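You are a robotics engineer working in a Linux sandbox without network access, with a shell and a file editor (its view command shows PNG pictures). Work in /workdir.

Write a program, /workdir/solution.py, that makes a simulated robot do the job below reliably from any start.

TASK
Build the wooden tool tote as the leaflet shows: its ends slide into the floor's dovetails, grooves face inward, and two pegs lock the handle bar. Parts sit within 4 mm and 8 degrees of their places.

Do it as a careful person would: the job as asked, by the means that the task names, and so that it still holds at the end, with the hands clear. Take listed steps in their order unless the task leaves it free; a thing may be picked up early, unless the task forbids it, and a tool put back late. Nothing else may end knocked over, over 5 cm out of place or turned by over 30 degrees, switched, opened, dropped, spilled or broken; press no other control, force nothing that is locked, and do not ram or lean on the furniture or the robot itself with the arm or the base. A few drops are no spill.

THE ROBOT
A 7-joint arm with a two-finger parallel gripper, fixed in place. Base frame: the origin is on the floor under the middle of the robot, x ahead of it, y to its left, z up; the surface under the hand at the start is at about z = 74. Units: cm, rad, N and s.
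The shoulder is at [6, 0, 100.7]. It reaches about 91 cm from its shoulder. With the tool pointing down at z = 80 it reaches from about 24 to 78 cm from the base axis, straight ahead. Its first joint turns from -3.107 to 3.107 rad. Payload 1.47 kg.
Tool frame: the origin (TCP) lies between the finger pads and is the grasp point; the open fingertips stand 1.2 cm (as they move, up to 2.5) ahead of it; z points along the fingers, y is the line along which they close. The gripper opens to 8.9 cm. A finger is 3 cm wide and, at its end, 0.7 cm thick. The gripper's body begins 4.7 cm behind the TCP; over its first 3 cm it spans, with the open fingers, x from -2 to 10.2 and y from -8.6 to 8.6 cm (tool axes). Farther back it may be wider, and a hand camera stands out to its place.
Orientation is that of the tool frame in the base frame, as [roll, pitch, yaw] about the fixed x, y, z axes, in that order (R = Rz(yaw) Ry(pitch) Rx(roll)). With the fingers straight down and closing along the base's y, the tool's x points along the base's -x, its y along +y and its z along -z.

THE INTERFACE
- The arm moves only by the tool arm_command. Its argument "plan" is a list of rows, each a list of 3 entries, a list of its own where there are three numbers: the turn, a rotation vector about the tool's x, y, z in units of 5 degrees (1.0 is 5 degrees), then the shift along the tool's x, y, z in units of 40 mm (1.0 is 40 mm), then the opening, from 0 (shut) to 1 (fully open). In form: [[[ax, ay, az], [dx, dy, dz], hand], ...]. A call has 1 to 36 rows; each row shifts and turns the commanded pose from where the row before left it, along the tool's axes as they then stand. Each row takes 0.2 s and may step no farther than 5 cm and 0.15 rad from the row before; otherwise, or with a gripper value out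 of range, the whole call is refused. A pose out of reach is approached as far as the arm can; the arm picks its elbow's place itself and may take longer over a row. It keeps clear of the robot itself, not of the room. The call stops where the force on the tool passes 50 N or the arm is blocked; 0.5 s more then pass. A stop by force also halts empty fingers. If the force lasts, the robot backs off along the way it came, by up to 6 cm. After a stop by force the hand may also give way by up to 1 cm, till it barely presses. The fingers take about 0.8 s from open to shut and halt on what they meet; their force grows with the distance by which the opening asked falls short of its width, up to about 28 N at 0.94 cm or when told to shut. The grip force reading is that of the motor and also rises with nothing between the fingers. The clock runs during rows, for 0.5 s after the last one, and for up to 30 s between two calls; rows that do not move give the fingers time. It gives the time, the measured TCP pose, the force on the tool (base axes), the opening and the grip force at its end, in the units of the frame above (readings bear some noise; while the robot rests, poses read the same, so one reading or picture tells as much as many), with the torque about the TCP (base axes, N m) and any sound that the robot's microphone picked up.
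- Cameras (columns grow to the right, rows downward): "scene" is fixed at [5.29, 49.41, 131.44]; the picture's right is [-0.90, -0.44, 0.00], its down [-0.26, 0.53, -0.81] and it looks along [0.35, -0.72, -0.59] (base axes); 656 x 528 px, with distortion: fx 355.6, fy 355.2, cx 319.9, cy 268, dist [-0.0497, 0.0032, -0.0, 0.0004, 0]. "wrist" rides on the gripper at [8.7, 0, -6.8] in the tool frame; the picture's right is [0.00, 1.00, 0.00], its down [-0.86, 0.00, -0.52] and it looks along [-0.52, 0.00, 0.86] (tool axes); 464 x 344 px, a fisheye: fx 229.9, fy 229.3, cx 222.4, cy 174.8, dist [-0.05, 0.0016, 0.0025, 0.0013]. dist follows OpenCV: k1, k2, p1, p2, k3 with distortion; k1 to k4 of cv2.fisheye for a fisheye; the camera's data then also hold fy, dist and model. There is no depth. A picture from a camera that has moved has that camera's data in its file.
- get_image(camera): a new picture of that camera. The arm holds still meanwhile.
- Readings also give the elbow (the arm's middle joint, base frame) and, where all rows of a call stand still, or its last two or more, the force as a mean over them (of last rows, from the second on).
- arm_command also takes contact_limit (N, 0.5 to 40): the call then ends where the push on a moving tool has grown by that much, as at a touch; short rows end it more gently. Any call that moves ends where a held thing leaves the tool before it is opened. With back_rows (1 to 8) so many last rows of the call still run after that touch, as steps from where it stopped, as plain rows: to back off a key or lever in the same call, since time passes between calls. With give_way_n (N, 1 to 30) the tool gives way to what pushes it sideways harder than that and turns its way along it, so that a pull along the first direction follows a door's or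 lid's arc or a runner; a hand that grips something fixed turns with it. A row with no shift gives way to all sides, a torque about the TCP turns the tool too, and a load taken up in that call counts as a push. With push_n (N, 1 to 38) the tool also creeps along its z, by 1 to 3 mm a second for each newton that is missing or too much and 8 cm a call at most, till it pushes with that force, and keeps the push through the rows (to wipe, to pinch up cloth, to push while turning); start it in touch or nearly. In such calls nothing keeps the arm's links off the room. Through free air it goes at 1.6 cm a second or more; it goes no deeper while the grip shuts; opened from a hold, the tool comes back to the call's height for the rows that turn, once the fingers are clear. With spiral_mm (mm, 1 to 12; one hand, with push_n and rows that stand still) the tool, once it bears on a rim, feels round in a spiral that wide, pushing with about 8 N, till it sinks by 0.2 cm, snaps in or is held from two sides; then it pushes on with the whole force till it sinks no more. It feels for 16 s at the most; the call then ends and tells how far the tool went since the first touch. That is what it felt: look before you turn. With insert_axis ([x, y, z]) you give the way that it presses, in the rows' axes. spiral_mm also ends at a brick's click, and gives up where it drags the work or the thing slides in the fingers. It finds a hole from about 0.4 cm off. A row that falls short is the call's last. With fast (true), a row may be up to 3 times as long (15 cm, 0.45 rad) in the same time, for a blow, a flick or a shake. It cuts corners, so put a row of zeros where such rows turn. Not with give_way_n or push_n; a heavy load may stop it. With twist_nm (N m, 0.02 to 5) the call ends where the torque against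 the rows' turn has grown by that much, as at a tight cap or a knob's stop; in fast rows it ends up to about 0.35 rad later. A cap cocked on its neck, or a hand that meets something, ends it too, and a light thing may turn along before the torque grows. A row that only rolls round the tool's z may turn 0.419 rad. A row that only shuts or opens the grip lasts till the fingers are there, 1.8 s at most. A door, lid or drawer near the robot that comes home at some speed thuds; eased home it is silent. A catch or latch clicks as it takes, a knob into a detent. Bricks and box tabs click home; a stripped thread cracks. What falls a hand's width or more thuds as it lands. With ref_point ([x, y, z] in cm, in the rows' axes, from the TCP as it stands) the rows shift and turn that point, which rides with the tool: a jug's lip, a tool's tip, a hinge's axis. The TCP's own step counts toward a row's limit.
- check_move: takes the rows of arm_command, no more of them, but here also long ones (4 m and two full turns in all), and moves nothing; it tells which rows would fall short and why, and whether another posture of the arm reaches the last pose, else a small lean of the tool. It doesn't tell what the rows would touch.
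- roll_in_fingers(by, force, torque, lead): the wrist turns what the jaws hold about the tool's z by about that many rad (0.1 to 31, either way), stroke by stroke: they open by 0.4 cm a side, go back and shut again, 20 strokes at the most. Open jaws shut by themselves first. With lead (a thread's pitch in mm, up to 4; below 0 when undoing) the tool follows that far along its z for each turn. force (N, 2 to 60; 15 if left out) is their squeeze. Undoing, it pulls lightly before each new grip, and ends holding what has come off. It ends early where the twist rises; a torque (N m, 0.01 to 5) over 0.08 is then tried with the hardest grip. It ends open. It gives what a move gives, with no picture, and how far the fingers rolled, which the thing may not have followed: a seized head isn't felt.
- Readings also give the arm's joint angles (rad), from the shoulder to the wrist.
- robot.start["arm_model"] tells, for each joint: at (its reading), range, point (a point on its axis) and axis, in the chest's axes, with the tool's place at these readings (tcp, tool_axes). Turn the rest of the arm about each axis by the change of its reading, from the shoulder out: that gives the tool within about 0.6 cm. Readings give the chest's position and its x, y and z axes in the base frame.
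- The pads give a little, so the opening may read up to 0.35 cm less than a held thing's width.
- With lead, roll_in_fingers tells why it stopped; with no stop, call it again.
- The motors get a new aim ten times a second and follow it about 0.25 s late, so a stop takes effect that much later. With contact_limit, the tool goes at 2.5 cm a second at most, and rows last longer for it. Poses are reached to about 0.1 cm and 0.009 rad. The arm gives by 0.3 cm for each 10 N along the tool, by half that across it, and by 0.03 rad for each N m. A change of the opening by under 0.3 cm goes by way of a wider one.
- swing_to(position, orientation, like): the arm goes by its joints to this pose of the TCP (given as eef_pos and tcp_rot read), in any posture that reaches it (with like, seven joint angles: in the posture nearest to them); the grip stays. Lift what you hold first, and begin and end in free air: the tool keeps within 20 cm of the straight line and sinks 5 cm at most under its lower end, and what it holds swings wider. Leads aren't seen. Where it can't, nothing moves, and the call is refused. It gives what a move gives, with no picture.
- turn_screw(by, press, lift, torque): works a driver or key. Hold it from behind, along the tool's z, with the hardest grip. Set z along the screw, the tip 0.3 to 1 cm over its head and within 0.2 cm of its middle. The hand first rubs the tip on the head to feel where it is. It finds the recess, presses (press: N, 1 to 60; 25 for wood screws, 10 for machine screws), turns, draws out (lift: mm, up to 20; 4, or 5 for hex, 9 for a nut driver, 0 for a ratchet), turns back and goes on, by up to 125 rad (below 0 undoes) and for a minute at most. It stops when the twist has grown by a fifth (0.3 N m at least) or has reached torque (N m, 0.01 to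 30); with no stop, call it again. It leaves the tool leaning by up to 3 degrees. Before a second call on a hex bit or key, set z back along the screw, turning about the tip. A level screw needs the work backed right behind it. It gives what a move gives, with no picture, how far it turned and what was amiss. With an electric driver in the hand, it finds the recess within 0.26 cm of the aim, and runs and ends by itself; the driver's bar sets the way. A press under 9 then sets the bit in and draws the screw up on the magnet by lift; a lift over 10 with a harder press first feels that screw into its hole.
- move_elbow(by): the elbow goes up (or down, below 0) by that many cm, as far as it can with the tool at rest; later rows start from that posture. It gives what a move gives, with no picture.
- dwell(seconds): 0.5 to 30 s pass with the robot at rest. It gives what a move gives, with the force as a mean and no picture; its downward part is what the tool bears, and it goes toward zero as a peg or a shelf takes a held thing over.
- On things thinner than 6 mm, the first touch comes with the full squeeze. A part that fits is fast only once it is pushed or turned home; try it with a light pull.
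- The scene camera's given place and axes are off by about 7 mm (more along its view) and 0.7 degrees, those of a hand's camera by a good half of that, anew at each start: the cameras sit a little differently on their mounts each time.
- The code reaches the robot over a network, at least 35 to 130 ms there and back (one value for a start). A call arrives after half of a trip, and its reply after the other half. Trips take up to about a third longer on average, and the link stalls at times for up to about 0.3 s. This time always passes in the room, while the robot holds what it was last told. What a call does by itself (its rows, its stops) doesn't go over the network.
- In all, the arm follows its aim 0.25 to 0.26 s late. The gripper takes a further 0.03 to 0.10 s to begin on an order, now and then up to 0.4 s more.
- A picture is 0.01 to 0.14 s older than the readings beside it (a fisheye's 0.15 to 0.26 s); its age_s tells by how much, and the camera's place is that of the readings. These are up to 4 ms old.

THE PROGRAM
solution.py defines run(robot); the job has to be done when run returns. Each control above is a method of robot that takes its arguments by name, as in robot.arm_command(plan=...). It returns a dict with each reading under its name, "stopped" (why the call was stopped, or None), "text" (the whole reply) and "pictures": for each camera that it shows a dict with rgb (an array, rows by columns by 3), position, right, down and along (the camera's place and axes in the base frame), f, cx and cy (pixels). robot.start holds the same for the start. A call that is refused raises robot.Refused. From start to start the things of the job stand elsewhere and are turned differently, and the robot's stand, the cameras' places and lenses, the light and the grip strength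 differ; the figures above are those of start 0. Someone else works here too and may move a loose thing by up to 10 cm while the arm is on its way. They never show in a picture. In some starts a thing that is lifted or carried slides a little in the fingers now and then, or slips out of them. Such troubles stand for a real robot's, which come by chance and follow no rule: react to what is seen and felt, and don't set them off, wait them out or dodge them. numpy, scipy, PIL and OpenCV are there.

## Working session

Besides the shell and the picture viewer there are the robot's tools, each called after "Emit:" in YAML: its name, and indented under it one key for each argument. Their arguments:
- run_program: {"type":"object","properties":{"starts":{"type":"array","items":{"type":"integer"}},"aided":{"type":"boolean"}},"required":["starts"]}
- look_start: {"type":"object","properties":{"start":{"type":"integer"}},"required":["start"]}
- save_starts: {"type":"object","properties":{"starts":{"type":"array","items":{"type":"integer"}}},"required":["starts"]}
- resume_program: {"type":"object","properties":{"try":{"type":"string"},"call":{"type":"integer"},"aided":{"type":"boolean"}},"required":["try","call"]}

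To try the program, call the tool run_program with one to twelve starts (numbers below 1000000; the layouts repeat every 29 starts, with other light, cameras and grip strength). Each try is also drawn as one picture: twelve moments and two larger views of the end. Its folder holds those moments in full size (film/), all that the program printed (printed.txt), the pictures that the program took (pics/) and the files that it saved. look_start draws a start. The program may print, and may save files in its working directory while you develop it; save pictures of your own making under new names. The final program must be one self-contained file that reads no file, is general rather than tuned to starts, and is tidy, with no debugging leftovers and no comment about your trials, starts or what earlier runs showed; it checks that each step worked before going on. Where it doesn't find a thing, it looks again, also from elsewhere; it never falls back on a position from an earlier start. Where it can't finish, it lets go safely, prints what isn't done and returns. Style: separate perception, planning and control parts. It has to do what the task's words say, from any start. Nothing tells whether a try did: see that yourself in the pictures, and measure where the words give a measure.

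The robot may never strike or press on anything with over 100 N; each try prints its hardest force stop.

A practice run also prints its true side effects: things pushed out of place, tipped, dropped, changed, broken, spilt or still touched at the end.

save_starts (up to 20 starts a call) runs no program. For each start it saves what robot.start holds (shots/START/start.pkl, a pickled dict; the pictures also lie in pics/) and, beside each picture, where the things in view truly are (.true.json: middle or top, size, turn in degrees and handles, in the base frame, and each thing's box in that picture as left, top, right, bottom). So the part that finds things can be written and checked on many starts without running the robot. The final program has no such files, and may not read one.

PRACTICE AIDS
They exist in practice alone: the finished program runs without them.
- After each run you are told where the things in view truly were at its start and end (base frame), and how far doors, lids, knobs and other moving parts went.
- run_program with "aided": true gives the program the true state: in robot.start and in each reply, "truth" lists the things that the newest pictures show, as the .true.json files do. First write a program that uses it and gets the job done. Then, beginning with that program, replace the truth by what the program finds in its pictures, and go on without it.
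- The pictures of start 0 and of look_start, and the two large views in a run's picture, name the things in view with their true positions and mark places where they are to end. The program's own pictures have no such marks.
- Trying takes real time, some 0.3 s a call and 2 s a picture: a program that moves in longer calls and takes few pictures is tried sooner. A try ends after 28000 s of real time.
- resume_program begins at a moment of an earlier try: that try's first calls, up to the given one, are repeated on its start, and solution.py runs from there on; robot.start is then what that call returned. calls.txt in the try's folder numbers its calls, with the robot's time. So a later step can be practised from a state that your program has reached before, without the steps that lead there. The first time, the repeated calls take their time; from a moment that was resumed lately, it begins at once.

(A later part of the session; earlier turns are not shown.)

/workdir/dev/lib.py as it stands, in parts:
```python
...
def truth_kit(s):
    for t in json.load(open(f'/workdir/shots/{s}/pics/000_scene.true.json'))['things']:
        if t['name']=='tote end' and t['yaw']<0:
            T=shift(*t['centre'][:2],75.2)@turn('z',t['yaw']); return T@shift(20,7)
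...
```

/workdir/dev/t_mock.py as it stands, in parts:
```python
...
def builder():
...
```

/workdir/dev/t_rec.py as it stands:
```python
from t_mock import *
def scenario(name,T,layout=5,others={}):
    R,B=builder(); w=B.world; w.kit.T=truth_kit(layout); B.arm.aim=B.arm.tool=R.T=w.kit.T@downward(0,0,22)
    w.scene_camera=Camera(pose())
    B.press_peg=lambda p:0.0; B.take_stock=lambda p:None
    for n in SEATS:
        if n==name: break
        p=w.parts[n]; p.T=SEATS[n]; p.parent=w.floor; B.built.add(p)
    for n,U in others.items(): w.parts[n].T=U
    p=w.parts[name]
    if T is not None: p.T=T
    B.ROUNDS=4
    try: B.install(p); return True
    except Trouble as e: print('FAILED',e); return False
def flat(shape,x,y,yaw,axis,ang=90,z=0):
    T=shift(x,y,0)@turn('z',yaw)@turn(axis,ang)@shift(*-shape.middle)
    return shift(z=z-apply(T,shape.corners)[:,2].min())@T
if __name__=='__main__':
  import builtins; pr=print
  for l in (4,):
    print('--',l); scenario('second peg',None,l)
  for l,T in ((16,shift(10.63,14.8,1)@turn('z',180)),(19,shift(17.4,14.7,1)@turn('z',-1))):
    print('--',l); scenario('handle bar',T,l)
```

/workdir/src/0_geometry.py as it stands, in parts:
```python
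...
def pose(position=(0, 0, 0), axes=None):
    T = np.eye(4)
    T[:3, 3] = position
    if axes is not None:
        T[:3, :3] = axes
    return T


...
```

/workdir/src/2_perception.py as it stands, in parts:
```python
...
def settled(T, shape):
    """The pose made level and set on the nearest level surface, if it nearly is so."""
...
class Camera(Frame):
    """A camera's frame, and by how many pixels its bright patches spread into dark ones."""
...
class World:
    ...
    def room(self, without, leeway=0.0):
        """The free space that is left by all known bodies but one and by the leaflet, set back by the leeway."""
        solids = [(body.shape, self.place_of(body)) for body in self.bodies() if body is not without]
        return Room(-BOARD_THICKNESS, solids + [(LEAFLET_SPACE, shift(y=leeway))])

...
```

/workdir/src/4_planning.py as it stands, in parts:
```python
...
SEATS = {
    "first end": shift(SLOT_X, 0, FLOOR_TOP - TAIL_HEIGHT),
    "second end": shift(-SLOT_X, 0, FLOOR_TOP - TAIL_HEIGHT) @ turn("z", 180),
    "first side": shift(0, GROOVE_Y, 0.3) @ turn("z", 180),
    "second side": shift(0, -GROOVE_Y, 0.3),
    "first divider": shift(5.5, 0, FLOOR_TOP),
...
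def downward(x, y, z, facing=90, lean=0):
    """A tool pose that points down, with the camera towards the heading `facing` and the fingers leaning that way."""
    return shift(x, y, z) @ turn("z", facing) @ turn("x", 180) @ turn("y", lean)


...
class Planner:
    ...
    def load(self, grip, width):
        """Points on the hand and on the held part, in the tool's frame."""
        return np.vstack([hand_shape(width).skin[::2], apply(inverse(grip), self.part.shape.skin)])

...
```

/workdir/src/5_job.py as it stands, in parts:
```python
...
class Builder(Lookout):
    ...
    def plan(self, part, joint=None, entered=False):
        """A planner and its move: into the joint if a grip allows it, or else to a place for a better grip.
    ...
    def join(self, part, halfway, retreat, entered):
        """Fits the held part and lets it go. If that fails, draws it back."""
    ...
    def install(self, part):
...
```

```bash
cd /workdir/dev && cat > fall_eval.py <<'E'
import os; os.environ['OMP_NUM_THREADS']=os.environ['OPENBLAS_NUM_THREADS']='1'
from fall import *
import multiprocessing as mp
class Stop(Exception): pass
def trial(arg):
    name,k,layout,T=arg; t=time.time()
    R,B=builder(); w=B.world; w.kit.T=truth_kit(layout); B.arm.aim=B.arm.tool=R.T=w.kit.T@downward(0,0,22); w.scene_camera=Camera(pose())
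    B.press_peg=lambda p:0.0; why=['']; kinds=[]; plan=B.plan; lee=[0]
    def stock(p): raise Stop
    B.take_stock=stock; B.ROUNDS=6
    for n in SEATS:
        if n==name: break
        p=w.parts[n]; p.T=SEATS[n]; p.parent=w.floor; B.built.add(p)
    p=w.parts[name]; p.T=settled(T,p.shape); room=w.room
    def rm(without,leeway=0): lee[0]=max(lee[0],leeway); return room(without,leeway)
    w.room=rm
    def pl(part,joint=None,entered=False):
        P,m=plan(part,joint,entered); kinds.append(('E' if entered else 'J') if m.joint is joint else 'R' if m.joint.rims else 'L'); return P,m
    B.plan=pl; buf=io.StringIO()
    with contextlib.redirect_stdout(buf):
        try: B.install(p); ok=True
        except (Stop,Trouble): ok=False
    tr=[l for l in buf.getvalue().split('\n') if l.startswith('Trouble')]
    return name,k,ok,''.join(kinds),lee[0],tr[0].split(': ')[1][:22] if tr else '',time.time()-t
if __name__=='__main__':
    D=pickle.load(open('falls.pkl','rb')); pat=sys.argv[1] if len(sys.argv)>1 else ''; step=int(sys.argv[2]) if len(sys.argv)>2 else 1
    res=pickle.load(open('falls_res.pkl','rb')) if os.path.exists('falls_res.pkl') else {}
    with mp.Pool(2) as pool:
        for name,items in D.items():
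            if not any(q in name for q in pat.split(',')): continue
            r=res[name]=pool.map(trial,[(name,k,l,T) for k,(l,a,T) in enumerate(items)][::step],1)
            print('%-15s ok %d/%d (leeway %d) %.0fs'%(name,sum(x[2] for x in r),len(r),sum(x[2] and x[4]>0 for x in r),np.mean([x[-1] for x in r])),dict(collections.Counter(x[3] for x in r if x[2])),'FAIL',' '.join('%d%s%s'%(x[1],x[3],'' if x[5].startswith('there is no way to') else '('+x[5]+')') for x in r if not x[2]),flush=True)
            pickle.dump(res,open('falls_res.pkl','wb'))
E
timeout 570 python3 fall_eval.py '' 2
```

```text
first end       ok 18/20 (leeway 0) 1s {'J': 12, 'RJ': 6} FAIL 8 36
second end      ok 19/20 (leeway 0) 1s {'J': 11, 'RJ': 8} FAIL 10
first side      ok 18/20 (leeway 1) 2s {'J': 7, 'RRJ': 6, '': 3, 'E': 1, 'RJ': 1} FAIL 4 14
second side     ok 20/20 (leeway 0) 1s {'J': 12, 'RJ': 2, '': 4, 'E': 2} FAIL 
first divider   ok 18/20 (leeway 0) 2s {'J': 6, 'RJ': 6, 'E': 3, 'LRJ': 2, '': 1} FAIL 24 32
second divider  ok 15/20 (leeway 0) 2s {'J': 7, 'RJ': 3, '': 3, 'LRJ': 1, 'E': 1} FAIL 6 8 10 28 30
third divider   ok 15/20 (leeway 0) 1s {'J': 8, 'RJ': 2, 'E': 5} FAIL 6 16 24 26 32
handle bar      ok 20/20 (leeway 0) 1s {'JE': 20} FAIL 
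first peg       ok 14/20 (leeway 1) 2s {'J': 9, 'LRJ': 4, 'RJ': 1} FAIL 10 14 26 30 32 34
second peg      ok 14/20 (leeway 1) 2s {'J': 8, 'LRJ': 4, 'RJ': 2} FAIL 12 16 26 28 30 34
```

```bash
cd /workdir; ls; wc -l src/*; cat dev/mk.sh; cat dev/debug.py
```

```text
dev
pics
runs
shots
solution.py
src
start0
  216 src/0_geometry.py
  123 src/1_kit.py
  484 src/2_perception.py
  124 src/3_control.py
  422 src/4_planning.py
  504 src/5_job.py
 1873 total
#!/bin/bash
cd /workdir
if [ "$1" = final ]; then cat src/[0-9]*.py > solution.py; else cat src/[0-9]*.py dev/debug.py $@ > solution.py; fi
python3 -m pyflakes solution.py 2>/dev/null; python3 -c "import ast;ast.parse(open('solution.py').read())"


# ---- development logging
import pickle, time, traceback, sys
np.set_printoptions(linewidth=200, suppress=True, precision=3)
LOG = []
def _fmt(v): return '[' + ' '.join('%6.2f' % x for x in v[:3]) + ' |' + ' '.join('%4.0f' % (x*1000) for x in v[3:]) + ']'
def _state(w):
    fr = dict(kit=w.kit, grip=w.grip, wc=w.wrist_camera, floor=w.floor, **w.parts)
    if w.scene_camera: fr['sc'] = w.scene_camera
    names = {id(f): k for k, f in fr.items()}; names[id(w.tool)] = 'tool'
    return dict(fr={k: (f.T.copy(), names.get(id(f.parent)), getattr(f, 'spread', 0)) for k, f in fr.items()}, missing=[m.name for m in w.missing])
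_B = [None]
KNOWN = ('t', 'eef_pos', 'tcp_rot', 'ft_force', 'moment', 'width', 'finger_force', 'joint angles', 'stopped', 'text', 'pictures', 'elbow', 'chest position', 'chest axes', "joints allow a turn about the tool's z of")
class _Robot:
    def __init__(s, r): s._r = r; s.start = r.start; s.Refused = r.Refused; s.n = 0
    def __getattr__(s, k):
        f = getattr(s._r, k)
        def g(**kw):
            s.n += 1
            r = f(**kw); b = _B[0]
            if k in ('arm_command', 'swing_to'):
                K = inverse(b.world.kit.T); fo = K[:3, :3] @ np.array(r['ft_force']); mo = K[:3, :3] @ np.array(r['moment'])
                fs = sys._getframe(1); names = []
                while fs and len(names) < 3:
                    if fs.f_code.co_name not in ('_send', 'attempt', 'move', '<genexpr>', 'g', 'h'): names.append(fs.f_code.co_name)
                    fs = fs.f_back
                o = {a: (np.round(v, 2).tolist() if not isinstance(v, bool) else v) for a, v in kw.items() if a not in ('plan', 'like', 'position', 'orientation')}
                A = b.arm.aim
                for row in kw.get('plan', []): A = A @ from_vector(np.r_[np.array(row[1]) * 4, np.array(row[0]) * np.radians(5)])
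                Tm = pose(r['eef_pos'], Rotation.from_euler('xyz', r['tcp_rot']).as_matrix())
                e = np.r_[K[:3, :3] @ (Tm[:3, 3] - A[:3, 3]), K[:3, :3] @ to_vector(Tm @ inverse(A))[3:]]
                st = (r['stopped'] or '').replace('the force on the tool changed by as much as was asked', 'TOUCH').split(';')[0]
                extra = {a: r[a] for a in r if a not in KNOWN and a != 'mean force' and not a.startswith('stopped in')}
                print('%3d %5.1f %-22s n%-2d at %s e%s F %s M %s w %.2f %s %s %s' % (s.n, r['t'], '<'.join(names[:2]), len(kw.get('plan', [])), np.round(apply(K, r['eef_pos']), 2), _fmt(e), np.round(fo, 1), np.round(mo, 2), r['width'], ' '.join('%s=%s' % (a[:2], v) for a, v in o.items()), st, extra or ''), '')
            return r
        return g
_view = World.view
def _v(self, picture, tool, opening):
    v = _view(self, picture, tool, opening); v.id = len(LOG)
    LOG.append(dict(kind='view', pic=picture, tool=tool, opening=opening, call=getattr(_B[0].arm.robot, 'n', 0))); return v
World.view = _v
_fit = World.fit
def _f(self, views, free, *a, **kw):
    before = _state(self); T0 = {f: f.T for f in free}
    s = _fit(self, views, free, *a, **kw)
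    if sys._getframe(1).f_code.co_name in QUIET: return s
    LOG.append(dict(kind='fit', views=[v.id for v in views], before=before, after=_state(self)))
    b = _B[0]; self.tool.T = views[0].tool
    out = ['      fit#%d %s kit%s' % (len(LOG)-1, sys._getframe(2).f_code.co_name, _fmt(to_vector(inverse(T0.get(self.kit, self.kit.T)) @ self.kit.T)))]
    if self.grip in free and max(free[self.grip]) > 0.3 and b.held:
        print('      slid', _fmt(to_vector(self.grip.T)), '%.2f' % s[b.held].share); return s
    if self.grip in free: out.append('grip' + _fmt(to_vector(self.grip.T)))
    for p in self.parts.values():
        if (p is b.held) or (p in free and len(views) < 3 and max(free[p]) > 0.07):
            P = inverse(self.floor.world()) @ p.world(); S = SEATS[p.name]
            if gap(P, RACKS[p.name][1]) < gap(P, S): S = RACKS[p.name][1]
            out.append('%s %s s%.2f' % (p.name, _fmt(np.r_[P[:3, 3] - S[:3, 3], to_vector(P @ inverse(S))[3:]]), s[p].share) + ' b%.0f' % s[p].balance)
    print(*out, 'floor s%.2f fit s%.2f' % (s[self.floor].share, s[self.fittings].share), *['LOW %s %.2f %.0f' % (p.name, *s[p]) for p in self.parts.values() if s[p].share < 0.6 and s[p].balance < -5])
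    return s
QUIET = ('_tried',)
World.fit = _f
_run = run
_init = Builder.__init__
def _i(self, robot): _B[0] = self; _init(self, robot)
Builder.__init__ = _i
def run(robot):
    import builtins; out = open('out.txt', 'w'); real = sys.stdout; sys.stdout = out
    t0 = time.process_time()
    try: _run(_Robot(robot))
    except Exception: traceback.print_exc(file=sys.stdout)
    w = _B[0].world
    print('kit', w.kit.T[:3, 3], heading(w.kit.T), 'mount', _fmt(to_vector(inverse(CAMERA_MOUNT) @ w.wrist_camera.T)), 'spread', w.wrist_camera.spread, w.scene_camera.spread, 'cpu', time.process_time() - t0)
    sys.stdout = real; out.close(); print(''.join(l[:130] + '\n' for l in open('out.txt').read().split('\n') if l.startswith(('Trouble', 'Giving', 'Not done', 'The tote', '** search')) or 'Error' in l))
    pickle.dump(LOG, open('log.pkl', 'wb'))

_srun = Search.run
def _s(self, likely):
    t = time.process_time(); before = _state(self.world); ok = _srun(self, likely); p = self.part
    LOG.append(dict(kind='fit', views=[v.id for v in self.views], before=before, after=_state(self.world), trail=self.trail, likely=likely, part=p.name))
    sup = _fit(self.world, self.views, {self.world.grip: HELD_FAST}, [p], (2,))[p]
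    print('** search#%d' % (len(LOG) - 1), p.name, ok, 'mid', apply(p.T, p.shape.middle), 'up', p.T[2, :3], 'head %.0f s%.2f b%.0f  %.0fs' % (heading(p.T), *sup, time.process_time() - t))
    return ok
Search.run = _s
_choose = Builder.choose
def _c(self, planner, joints, exact_only, entered=False):
    t = time.process_time(); n = self.arm.robot.n; m = _choose(self, planner, joints, exact_only, entered)
    def d(T): c = planner.coordinates(T); return '(%.1f %.1f %.1f f%.0f t%.0f,%.0f)' % (*c[:3], *np.degrees(c[3:]))
    print('** choose', planner.part.name, 'exact' if exact_only else 'stow', 'entered' if entered else '', m and 'w%.1f %s -> %s' % (m.width, d(planner.place @ m.naming @ m.grip), d(m.joint.goal @ m.grip)), 'checks %d %.1fs' % (self.arm.robot.n - n, time.process_time() - t))
    return m
Builder.choose = _c
```

```bash
cd /workdir; cat src/0_geometry.py src/1_kit.py
```

```text
"""Builds the knock-down tool tote: ends, sides, dividers, handle bar, pegs.

Lengths are in cm and poses are 4x4 matrices. The kit frame lies on top of the board under the
middle of the tote's floor: x runs along the floor, y towards the leaflet, z up.
"""
import collections
import contextlib
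import copy
import functools
import itertools

import cv2
import numpy as np
from scipy import ndimage
from scipy.spatial import ConvexHull, cKDTree
from scipy.spatial.transform import Rotation


class Trouble(Exception):
    """A step did not work."""


# ======================================================================================
# Geometry
# ======================================================================================

def pose(position=(0, 0, 0), axes=None):
    T = np.eye(4)
    T[:3, 3] = position
    if axes is not None:
        T[:3, :3] = axes
    return T


def shift(x=0.0, y=0.0, z=0.0):
    return pose((x, y, z))


def turn(axis, degrees):
    return pose(axes=Rotation.from_euler(axis, degrees, degrees=True).as_matrix())


def from_vector(v):
    """The pose with shift v[:3] and rotation vector v[3:]."""
    return pose(v[:3], Rotation.from_rotvec(v[3:]).as_matrix())


def to_vector(T):
    return np.r_[T[:3, 3], Rotation.from_matrix(T[:3, :3]).as_rotvec()]


def inverse(T):
    return pose(-T[:3, :3].T @ T[:3, 3], T[:3, :3].T)


def apply(T, points):
    """Moves points by a pose, or by each of a stack of poses."""
    origin = T[:3, 3] if T.ndim == 2 else T[:, None, :3, 3]
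    return np.asarray(points, float) @ np.swapaxes(T[..., :3, :3], -1, -2) + origin


def poses(positions, rotations):
    """A stack of poses."""
    T = np.tile(np.eye(4), (len(positions), 1, 1))
    T[:, :3, 3], T[:, :3, :3] = positions, rotations.as_matrix()
    return T


def between(A, B, share):
    """The pose that lies the given share of the way from A to B."""
    return A @ from_vector(share * to_vector(inverse(A) @ B))


def gap(A, B):
    """How far apart two poses are, counting a turn by what it does at 10 cm."""
    return np.linalg.norm(to_vector(inverse(A) @ B) * (1, 1, 1, 10, 10, 10))


def at_height(T, z):
    return shift(z=z - T[2, 3]) @ T


def heading(T):
    """The direction of a pose's x axis about the vertical, in degrees."""
    return np.degrees(np.arctan2(T[1, 0], T[0, 0]))


def unit(v):
    return v / (np.linalg.norm(v, axis=-1, keepdims=True) + 1e-12)


def box(x0, x1, y0, y1, z0, z1):
    return np.array(list(itertools.product((x0, x1), (y0, y1), (z0, z1))), float)


def prism(axis, low, high, outline):
    return np.array([np.insert(np.array(p, float), axis, t) for t in (low, high) for p in outline])


def mirrored(solids, axis):
    """The solids together with their mirror images."""
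    return solids + [s * np.where(np.arange(3) == axis, -1, 1) for s in solids]


class Solid:
    """A union of convex pieces, each given by its corners."""

    def __init__(self, pieces):
        self.pieces = pieces
        self.hulls = [ConvexHull(p) for p in pieces]
        self.planes = [h.equations[np.unique(h.equations.round(5) + 0.0, axis=0, return_index=True)[1]]
                       for h in self.hulls]
        self.corners = np.vstack(pieces)
        self.low, self.high = self.corners.min(0), self.corners.max(0)
        self.size = self.high - self.low
        self.middle = (self.low + self.high) / 2
        self.bounds = np.c_[np.r_[np.eye(3), -np.eye(3)], np.r_[-self.high, self.low]]

    def distance(self, points):
        """About how far the points lie outside the solid; negative inside."""
        return np.min([(points @ E[:, :3].T + E[:, 3]).max(-1) for E in self.planes], axis=0)

    def surface(self, count):
        """About so many points spread over the outside, and the normals there, as long as each point's area."""
        triangles = np.vstack([p[h.simplices] for p, h in zip(self.pieces, self.hulls)])
        normals = np.vstack([h.equations[:, :3] for h in self.hulls])
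        sides = triangles[:, 1:] - triangles[:, :1]
        areas = np.cumsum(np.linalg.norm(np.cross(sides[:, 0], sides[:, 1]), axis=1) / 2)
        k = np.arange(count) + 0.5
        which = np.searchsorted(areas, k / count * areas[-1])
        spot = np.outer(k, (0.7549, 0.5698)) % 1
        spot = np.where(spot.sum(1, keepdims=True) > 1, 1 - spot, spot)
        points = triangles[which, 0] + np.einsum("nk,nkd->nd", spot, sides[which])
        outer = self.distance(points + 0.02 * normals[which]) > 0
        return points[outer], normals[which][outer] * areas[-1] / count

    def hides(self, points, eye, grow=-0.015):
        """Which of the points cannot be seen from the eye."""
        hidden = np.zeros(len(points), bool)
        near = np.flatnonzero(self._crosses(self.bounds, points, eye, max(grow, 0)))
        if len(near):
            hidden[near] = np.any([self._crosses(E, points[near], eye, grow) for E in self.planes], axis=0)
        return hidden

    @staticmethod
    def _crosses(planes, points, eye, grow):
        a = planes[:, :3] @ points.T + (planes[:, 3:] - grow)
        b = (planes[:, :3] @ eye + planes[:, 3] - grow)[:, None]
        t = a / np.where(np.abs(a - b) < 1e-12, 1e-12, a - b)
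        enter = np.where(a > 0, np.where(b > 0, 2, t), 0).max(0)
        leave = np.where((a <= 0) & (b > 0), t, 1).min(0)
        return enter < leave


class Shape(Solid):
    """A solid with points along its outer edges, to be matched with pictures."""

    def __init__(self, pieces, gap=0.25):
        super().__init__(pieces)
        points, steps, faces = [], [], []
        for corners, hull in zip(pieces, self.hulls):
            for i, k in itertools.product(range(len(hull.simplices)), range(3)):
                j = hull.neighbors[i, k]
                a, b = corners[np.delete(hull.simplices[i], k)]
                length = np.linalg.norm(b - a)
                if j > i and hull.equations[i, :3] @ hull.equations[j, :3] < 0.9 and length > 0.3:
                    n = max(1, round(length / gap))
                    points.append(a + np.outer((np.arange(n) + 0.5) / n, b - a))
                    steps.append(np.tile((b - a) / n, (n, 1)))
                    faces.append(np.tile(hull.equations[[i, j], :3], (n, 1, 1)))
        lines = np.repeat(np.arange(len(points)), [len(p) for p in points])
        points, steps = np.vstack(points), np.vstack(steps)
        across = unit(np.cross(steps, (0.31, 0.53, 0.79)))
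        other = np.cross(unit(steps), across)
        angles = np.arange(24)[:, None, None] * np.pi / 12
        ring = points + 0.02 * (np.cos(angles) * across + np.sin(angles) * other)
        outer = (self.distance(ring) <= 1e-9).mean(0) < 0.43
        self.points, self.steps, self.lines = points[outer], steps[outer], lines[outer]
        self.faces = np.vstack(faces)[outer]
        self.skin = np.vstack([self.corners, self.points[::max(1, round(0.75 / gap))], self.surface(400)[0]])

    def turned(self, axis, degrees):
        """The motion that turns the shape about its middle."""
        return shift(*self.middle) @ turn(axis, degrees) @ shift(*-self.middle)


class Room:
    """How far the places around the board lie from the table and from the given solids, up to 3 cm."""
    LOW, HIGH, CELL, RANGE = np.array([-54.0, -32.0, -3.0]), np.array([54.0, 32.0, 32.0]), 0.5, 3.0

    def __init__(self, table_z, solids):
        self.axes = axes = [np.arange(a, b + 0.01, self.CELL, dtype=np.float32) for a, b in zip(self.LOW, self.HIGH)]
        self.field = np.tile(np.minimum(axes[2] - table_z, self.RANGE), (len(axes[0]), len(axes[1]), 1))
        for solid, T in solids:
            for corners, planes in zip(solid.pieces, solid.planes):
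                corners, planes = apply(T, corners), (planes @ inverse(T)).astype(np.float32)
                block = tuple(slice(*np.searchsorted(axis, (low - self.RANGE, high + self.RANGE)))
                              for axis, low, high in zip(axes, corners.min(0), corners.max(0)))
                x, y, z = np.ix_(*(axis[part] for axis, part in zip(axes, block)))
                outside = functools.reduce(np.maximum, (a * x + b * y + (c * z + d) for a, b, c, d in planes))
                self.field[block] = np.minimum(self.field[block], outside)

    def clearance(self, T, points, order=1):
        """The least distance of the points when they are moved by a pose, or by each of a stack of poses."""
        cells = np.moveaxis((apply(T, points) - self.LOW) / self.CELL, -1, 0)
        return ndimage.map_coordinates(self.field, cells, order=order, mode="nearest").min(-1)

    def lowered(self, T, points):
        """The stack of poses, each let down from above till one of the points meets something."""
        tops = np.where(self.field < 0.1, self.axes[2], self.LOW[2]).max(2)
        moved = apply(T, points)
        cells = np.moveaxis((moved[..., :2] - self.LOW[:2]) / self.CELL, -1, 0)
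        T = T.copy()
        T[:, 2, 3] += (ndimage.map_coordinates(tops, cells, order=0, mode="nearest") - moved[..., 2]).max(1)
        return T

# ======================================================================================
# The kit and the hand
# ======================================================================================

TABLE_Z = 74.0
BOARD_THICKNESS = 1.2
FLOOR_TOP = 1.8
SLOT_X = 11.5          # the dovetail slots, from the middle of the floor
TAIL_HEIGHT = 0.9
SHOULDER_Z = 6.6       # on an end: where its grooves open
GROOVE_Y = 5.61        # on an end: the middle of its grooves
GROOVE_FOOT_Z = 2.0
WINDOW_Z = (10.8, 13.1)
NOTCH_Z = 2.75         # on a side: where its tenons begin
DIVIDER_X = (-5.5, 0.0, 5.5)
PEG_HOLE_X = 12.8
PEG_SHANK = 3.3
LEVELS = (-BOARD_THICKNESS, 0.0, 0.4, 0.87, 1.2, FLOOR_TOP, 2.2, 2.4)    # table, board and the tops of what is on it


def end_shape():
    """Upright on its tail, with the grooves towards -x."""
    def half(z):
        return 4.8 - 2.42 * (z - SHOULDER_Z) / (14.5 - SHOULDER_Z)

    def slab(z0, z1, y0=None):
        left = [-half(z) if y0 is None else y0 for z in (z0, z1)]
        return prism(0, -0.6, 0.6, [(left[0], z0), (half(z0), z0), (half(z1), z1), (left[1], z1)])

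    tail = np.vstack([box(-0.45, 0.45, -4.55, 4.55, 0, 0), box(-0.3, 0.3, -4.9, 4.9, TAIL_HEIGHT, TAIL_HEIGHT)])
    return Shape([tail, box(-0.6, 0.6, -6.9, 6.9, TAIL_HEIGHT, GROOVE_FOOT_Z),
                  box(-0.6, 0.6, -5.04, 5.04, GROOVE_FOOT_Z, SHOULDER_Z),
                  slab(SHOULDER_Z, WINDOW_Z[0]), slab(WINDOW_Z[1], 14.5)]
                 + mirrored([box(-0.6, 0.6, 6.18, 6.9, GROOVE_FOOT_Z, SHOULDER_Z),
                             box(0.0, 0.6, 5.04, 6.18, GROOVE_FOOT_Z, SHOULDER_Z),
                             slab(*WINDOW_Z, y0=1.075)], 1))


def side_shape():
    """Upright along x, with the grooves towards +y."""
    return Shape([box(-10.85, 10.85, -0.5, 0.1, 0, 7.2)]
                 + mirrored([box(10.85, 11.45, -0.5, 0.5, NOTCH_Z, 7.2), box(0.47, 5.03, 0.1, 0.5, 0, 7.2),
                             box(5.97, 10.85, 0.1, 0.5, 0, 7.2)], 0))


def bar_shape():
    """Along x about its middle, with the peg holes along z."""
    tip = np.vstack([box(13.6, 15.0, -1, 1, -1, 1), box(15.3, 15.3, -0.7, 0.7, -0.7, 0.7)])
    return Shape([box(-12, 12, -1, 1, -1, 1)] + mirrored([tip] + mirrored([box(12, 13.6, 0.57, 1, -1, 1)], 1), 0))


def floor_shape():
    middle = prism(1, -5, 5, [(-10.92, 0.87), (10.92, 0.87), (11.12, FLOOR_TOP), (-11.12, FLOOR_TOP)])
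    lip = prism(1, -5, 5, [(12.08, 0.87), (14, 0.87), (14, FLOOR_TOP), (11.88, FLOOR_TOP)])
    return Shape([box(-14, 14, -5, 5, 0, 0.87), middle] + mirrored([lip], 0))


END, SIDE, BAR, FLOOR = end_shape(), side_shape(), bar_shape(), floor_shape()
DIVIDER = Shape([box(-0.4, 0.4, -5.45, 5.45, 0, 5.67)])
PEG = Shape([np.vstack([box(-0.4, 0.4, -0.23, 0.23, 0, 0), box(-0.58, 0.58, -0.41, 0.41, 0.3, PEG_SHANK)]),
             box(-0.58, 0.58, -1.18, 1.18, PEG_SHANK, 4.97)])

# Where the board's racks hold the parts.
RACKS = {
    "first end": (END, shift(-20, -7)),
    "second end": (END, shift(-26.8, -7) @ turn("z", 180)),
    "first side": (SIDE, shift(27, -6.3) @ turn("z", 180)),
    "second side": (SIDE, shift(27, -12.5)),
    "first divider": (DIVIDER, shift(-22.5, 8.5)),
    "second divider": (DIVIDER, shift(-30, 8.5)),
    "third divider": (DIVIDER, shift(-33.5, -7)),
    "handle bar": (BAR, shift(0, 11.8, 2.2)),
    "first peg": (PEG, shift(25, 6, 0.4)),
    "second peg": (PEG, shift(31, 6, 0.4)),
}


def fittings_shape():
    """The stops, rests and rails that are fixed to the board."""
    rails = {END: mirrored([box(0.68, 1.46, -3.5, 3.5, 0, 2.4)], 0),
             SIDE: mirrored([box(-4.5, 4.5, 0.58, 1.36, 0, 2.2)], 1),
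             DIVIDER: mirrored([box(0.48, 1.26, -3, 3, 0, 1.8)], 0)}
    stops = mirrored([box(12.4, 14, 5.08, 6.06, 0, 0.7)], 1) + [box(14.08, 15.05, -3.5, 3.5, 0, 0.7)]
    peg_block = [box(23, 33, 4.8, 5.48, 0, 2.4), box(23, 33, 6.52, 7.2, 0, 2.4), box(23, 33, 5.48, 6.52, 0, 0.4)]
    peg_block += [box(x0, x1, 5.48, 6.52, 0.4, 2.4) for x0, x1 in ((23, 24.3), (25.7, 30.3), (31.7, 33))]
    return Shape(mirrored(stops + [box(8.4, 9.6, 10, 13.6, 0, 1.2)], 0) + peg_block
                 + [apply(T, rail) for shape, T in RACKS.values() for rail in rails.get(shape, [])])


FITTINGS = fittings_shape()
BOARD = Shape([box(-39, 39, -15, 15, -BOARD_THICKNESS, 0)], gap=0.5)

# Where the leaflet may stand, if it is right behind the board.
LEAFLET_SPACE = Solid([prism(0, -38, 38, [(16.6, -BOARD_THICKNESS), (30, 25), (45, 25), (45, -BOARD_THICKNESS)])])

FULL_OPENING = 8.92
CAMERA_MOUNT = pose((8.66, 0, -6.76), Rotation.from_euler("zy", (90, -31.15), degrees=True).as_matrix())


def fingertip_lead(opening):
    """How far the fingertips stand ahead of the TCP."""
    return -2.98 + np.sqrt(5.5 ** 2 - (opening / 2 - 0.9) ** 2)


@functools.lru_cache(maxsize=None)
def hand_shape(opening, with_camera=True):
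    """Fingers, knuckles, body and camera in the tool frame."""
    y, tip = opening / 2, fingertip_lead(opening)
    swing = np.arcsin((y - 0.9) / 5.5) + 0.49
    elbow = np.array([3.5, -9.0]) + 5.5 * np.array([np.sin(swing), np.cos(swing)])
    blade = prism(0, -1.6, 1.6, [(y, tip), (y + 0.7, tip), (y + 1.2, tip - 1.8), (y + 1.2, tip - 3.8), (y, tip - 3.8)])
    bracket = prism(0, -1.3, 1.3, [(y, tip - 3.8), (y + 1.6, tip - 3.8), (y + 3.3, tip - 5.9), (y + 3.3, tip - 6.8),
                                   (1.4, -7.5), (y, tip - 5.2)])
    knuckle = prism(0, -0.65, 0.65, [(y + 2.6, tip - 5.6), elbow + (0, 0.3), elbow - (0, 0.5), (3.5, -9.6)])
    body = np.vstack([box(-2, 2, -4.4, 4.4, -4.7, -4.7), box(-2.2, 2.2, -5.3, 5.3, -5.6, -5.6),
                      box(-3.6, 3.6, -4.6, 4.6, -14.5, -14.5)])
    motor, wrist = box(-5.8, -3, -1.8, 1.8, -12.2, -8), box(-3.9, 3.9, -3.9, 3.9, -26, -14.5)
    pieces = mirrored([blade, bracket, knuckle], 1) + [body, motor, wrist]
    if with_camera:
        pieces += [apply(CAMERA_MOUNT, box(-1.8, 1.8, -1.4, 1.4, -2.5, 0)),
                   np.vstack([box(8.6, 9.4, -0.7, 0.7, -8.4, -8.4), box(3.4, 4.4, -0.7, 0.7, -13, -13)])]
    return Shape(pieces, gap=0.6)
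```

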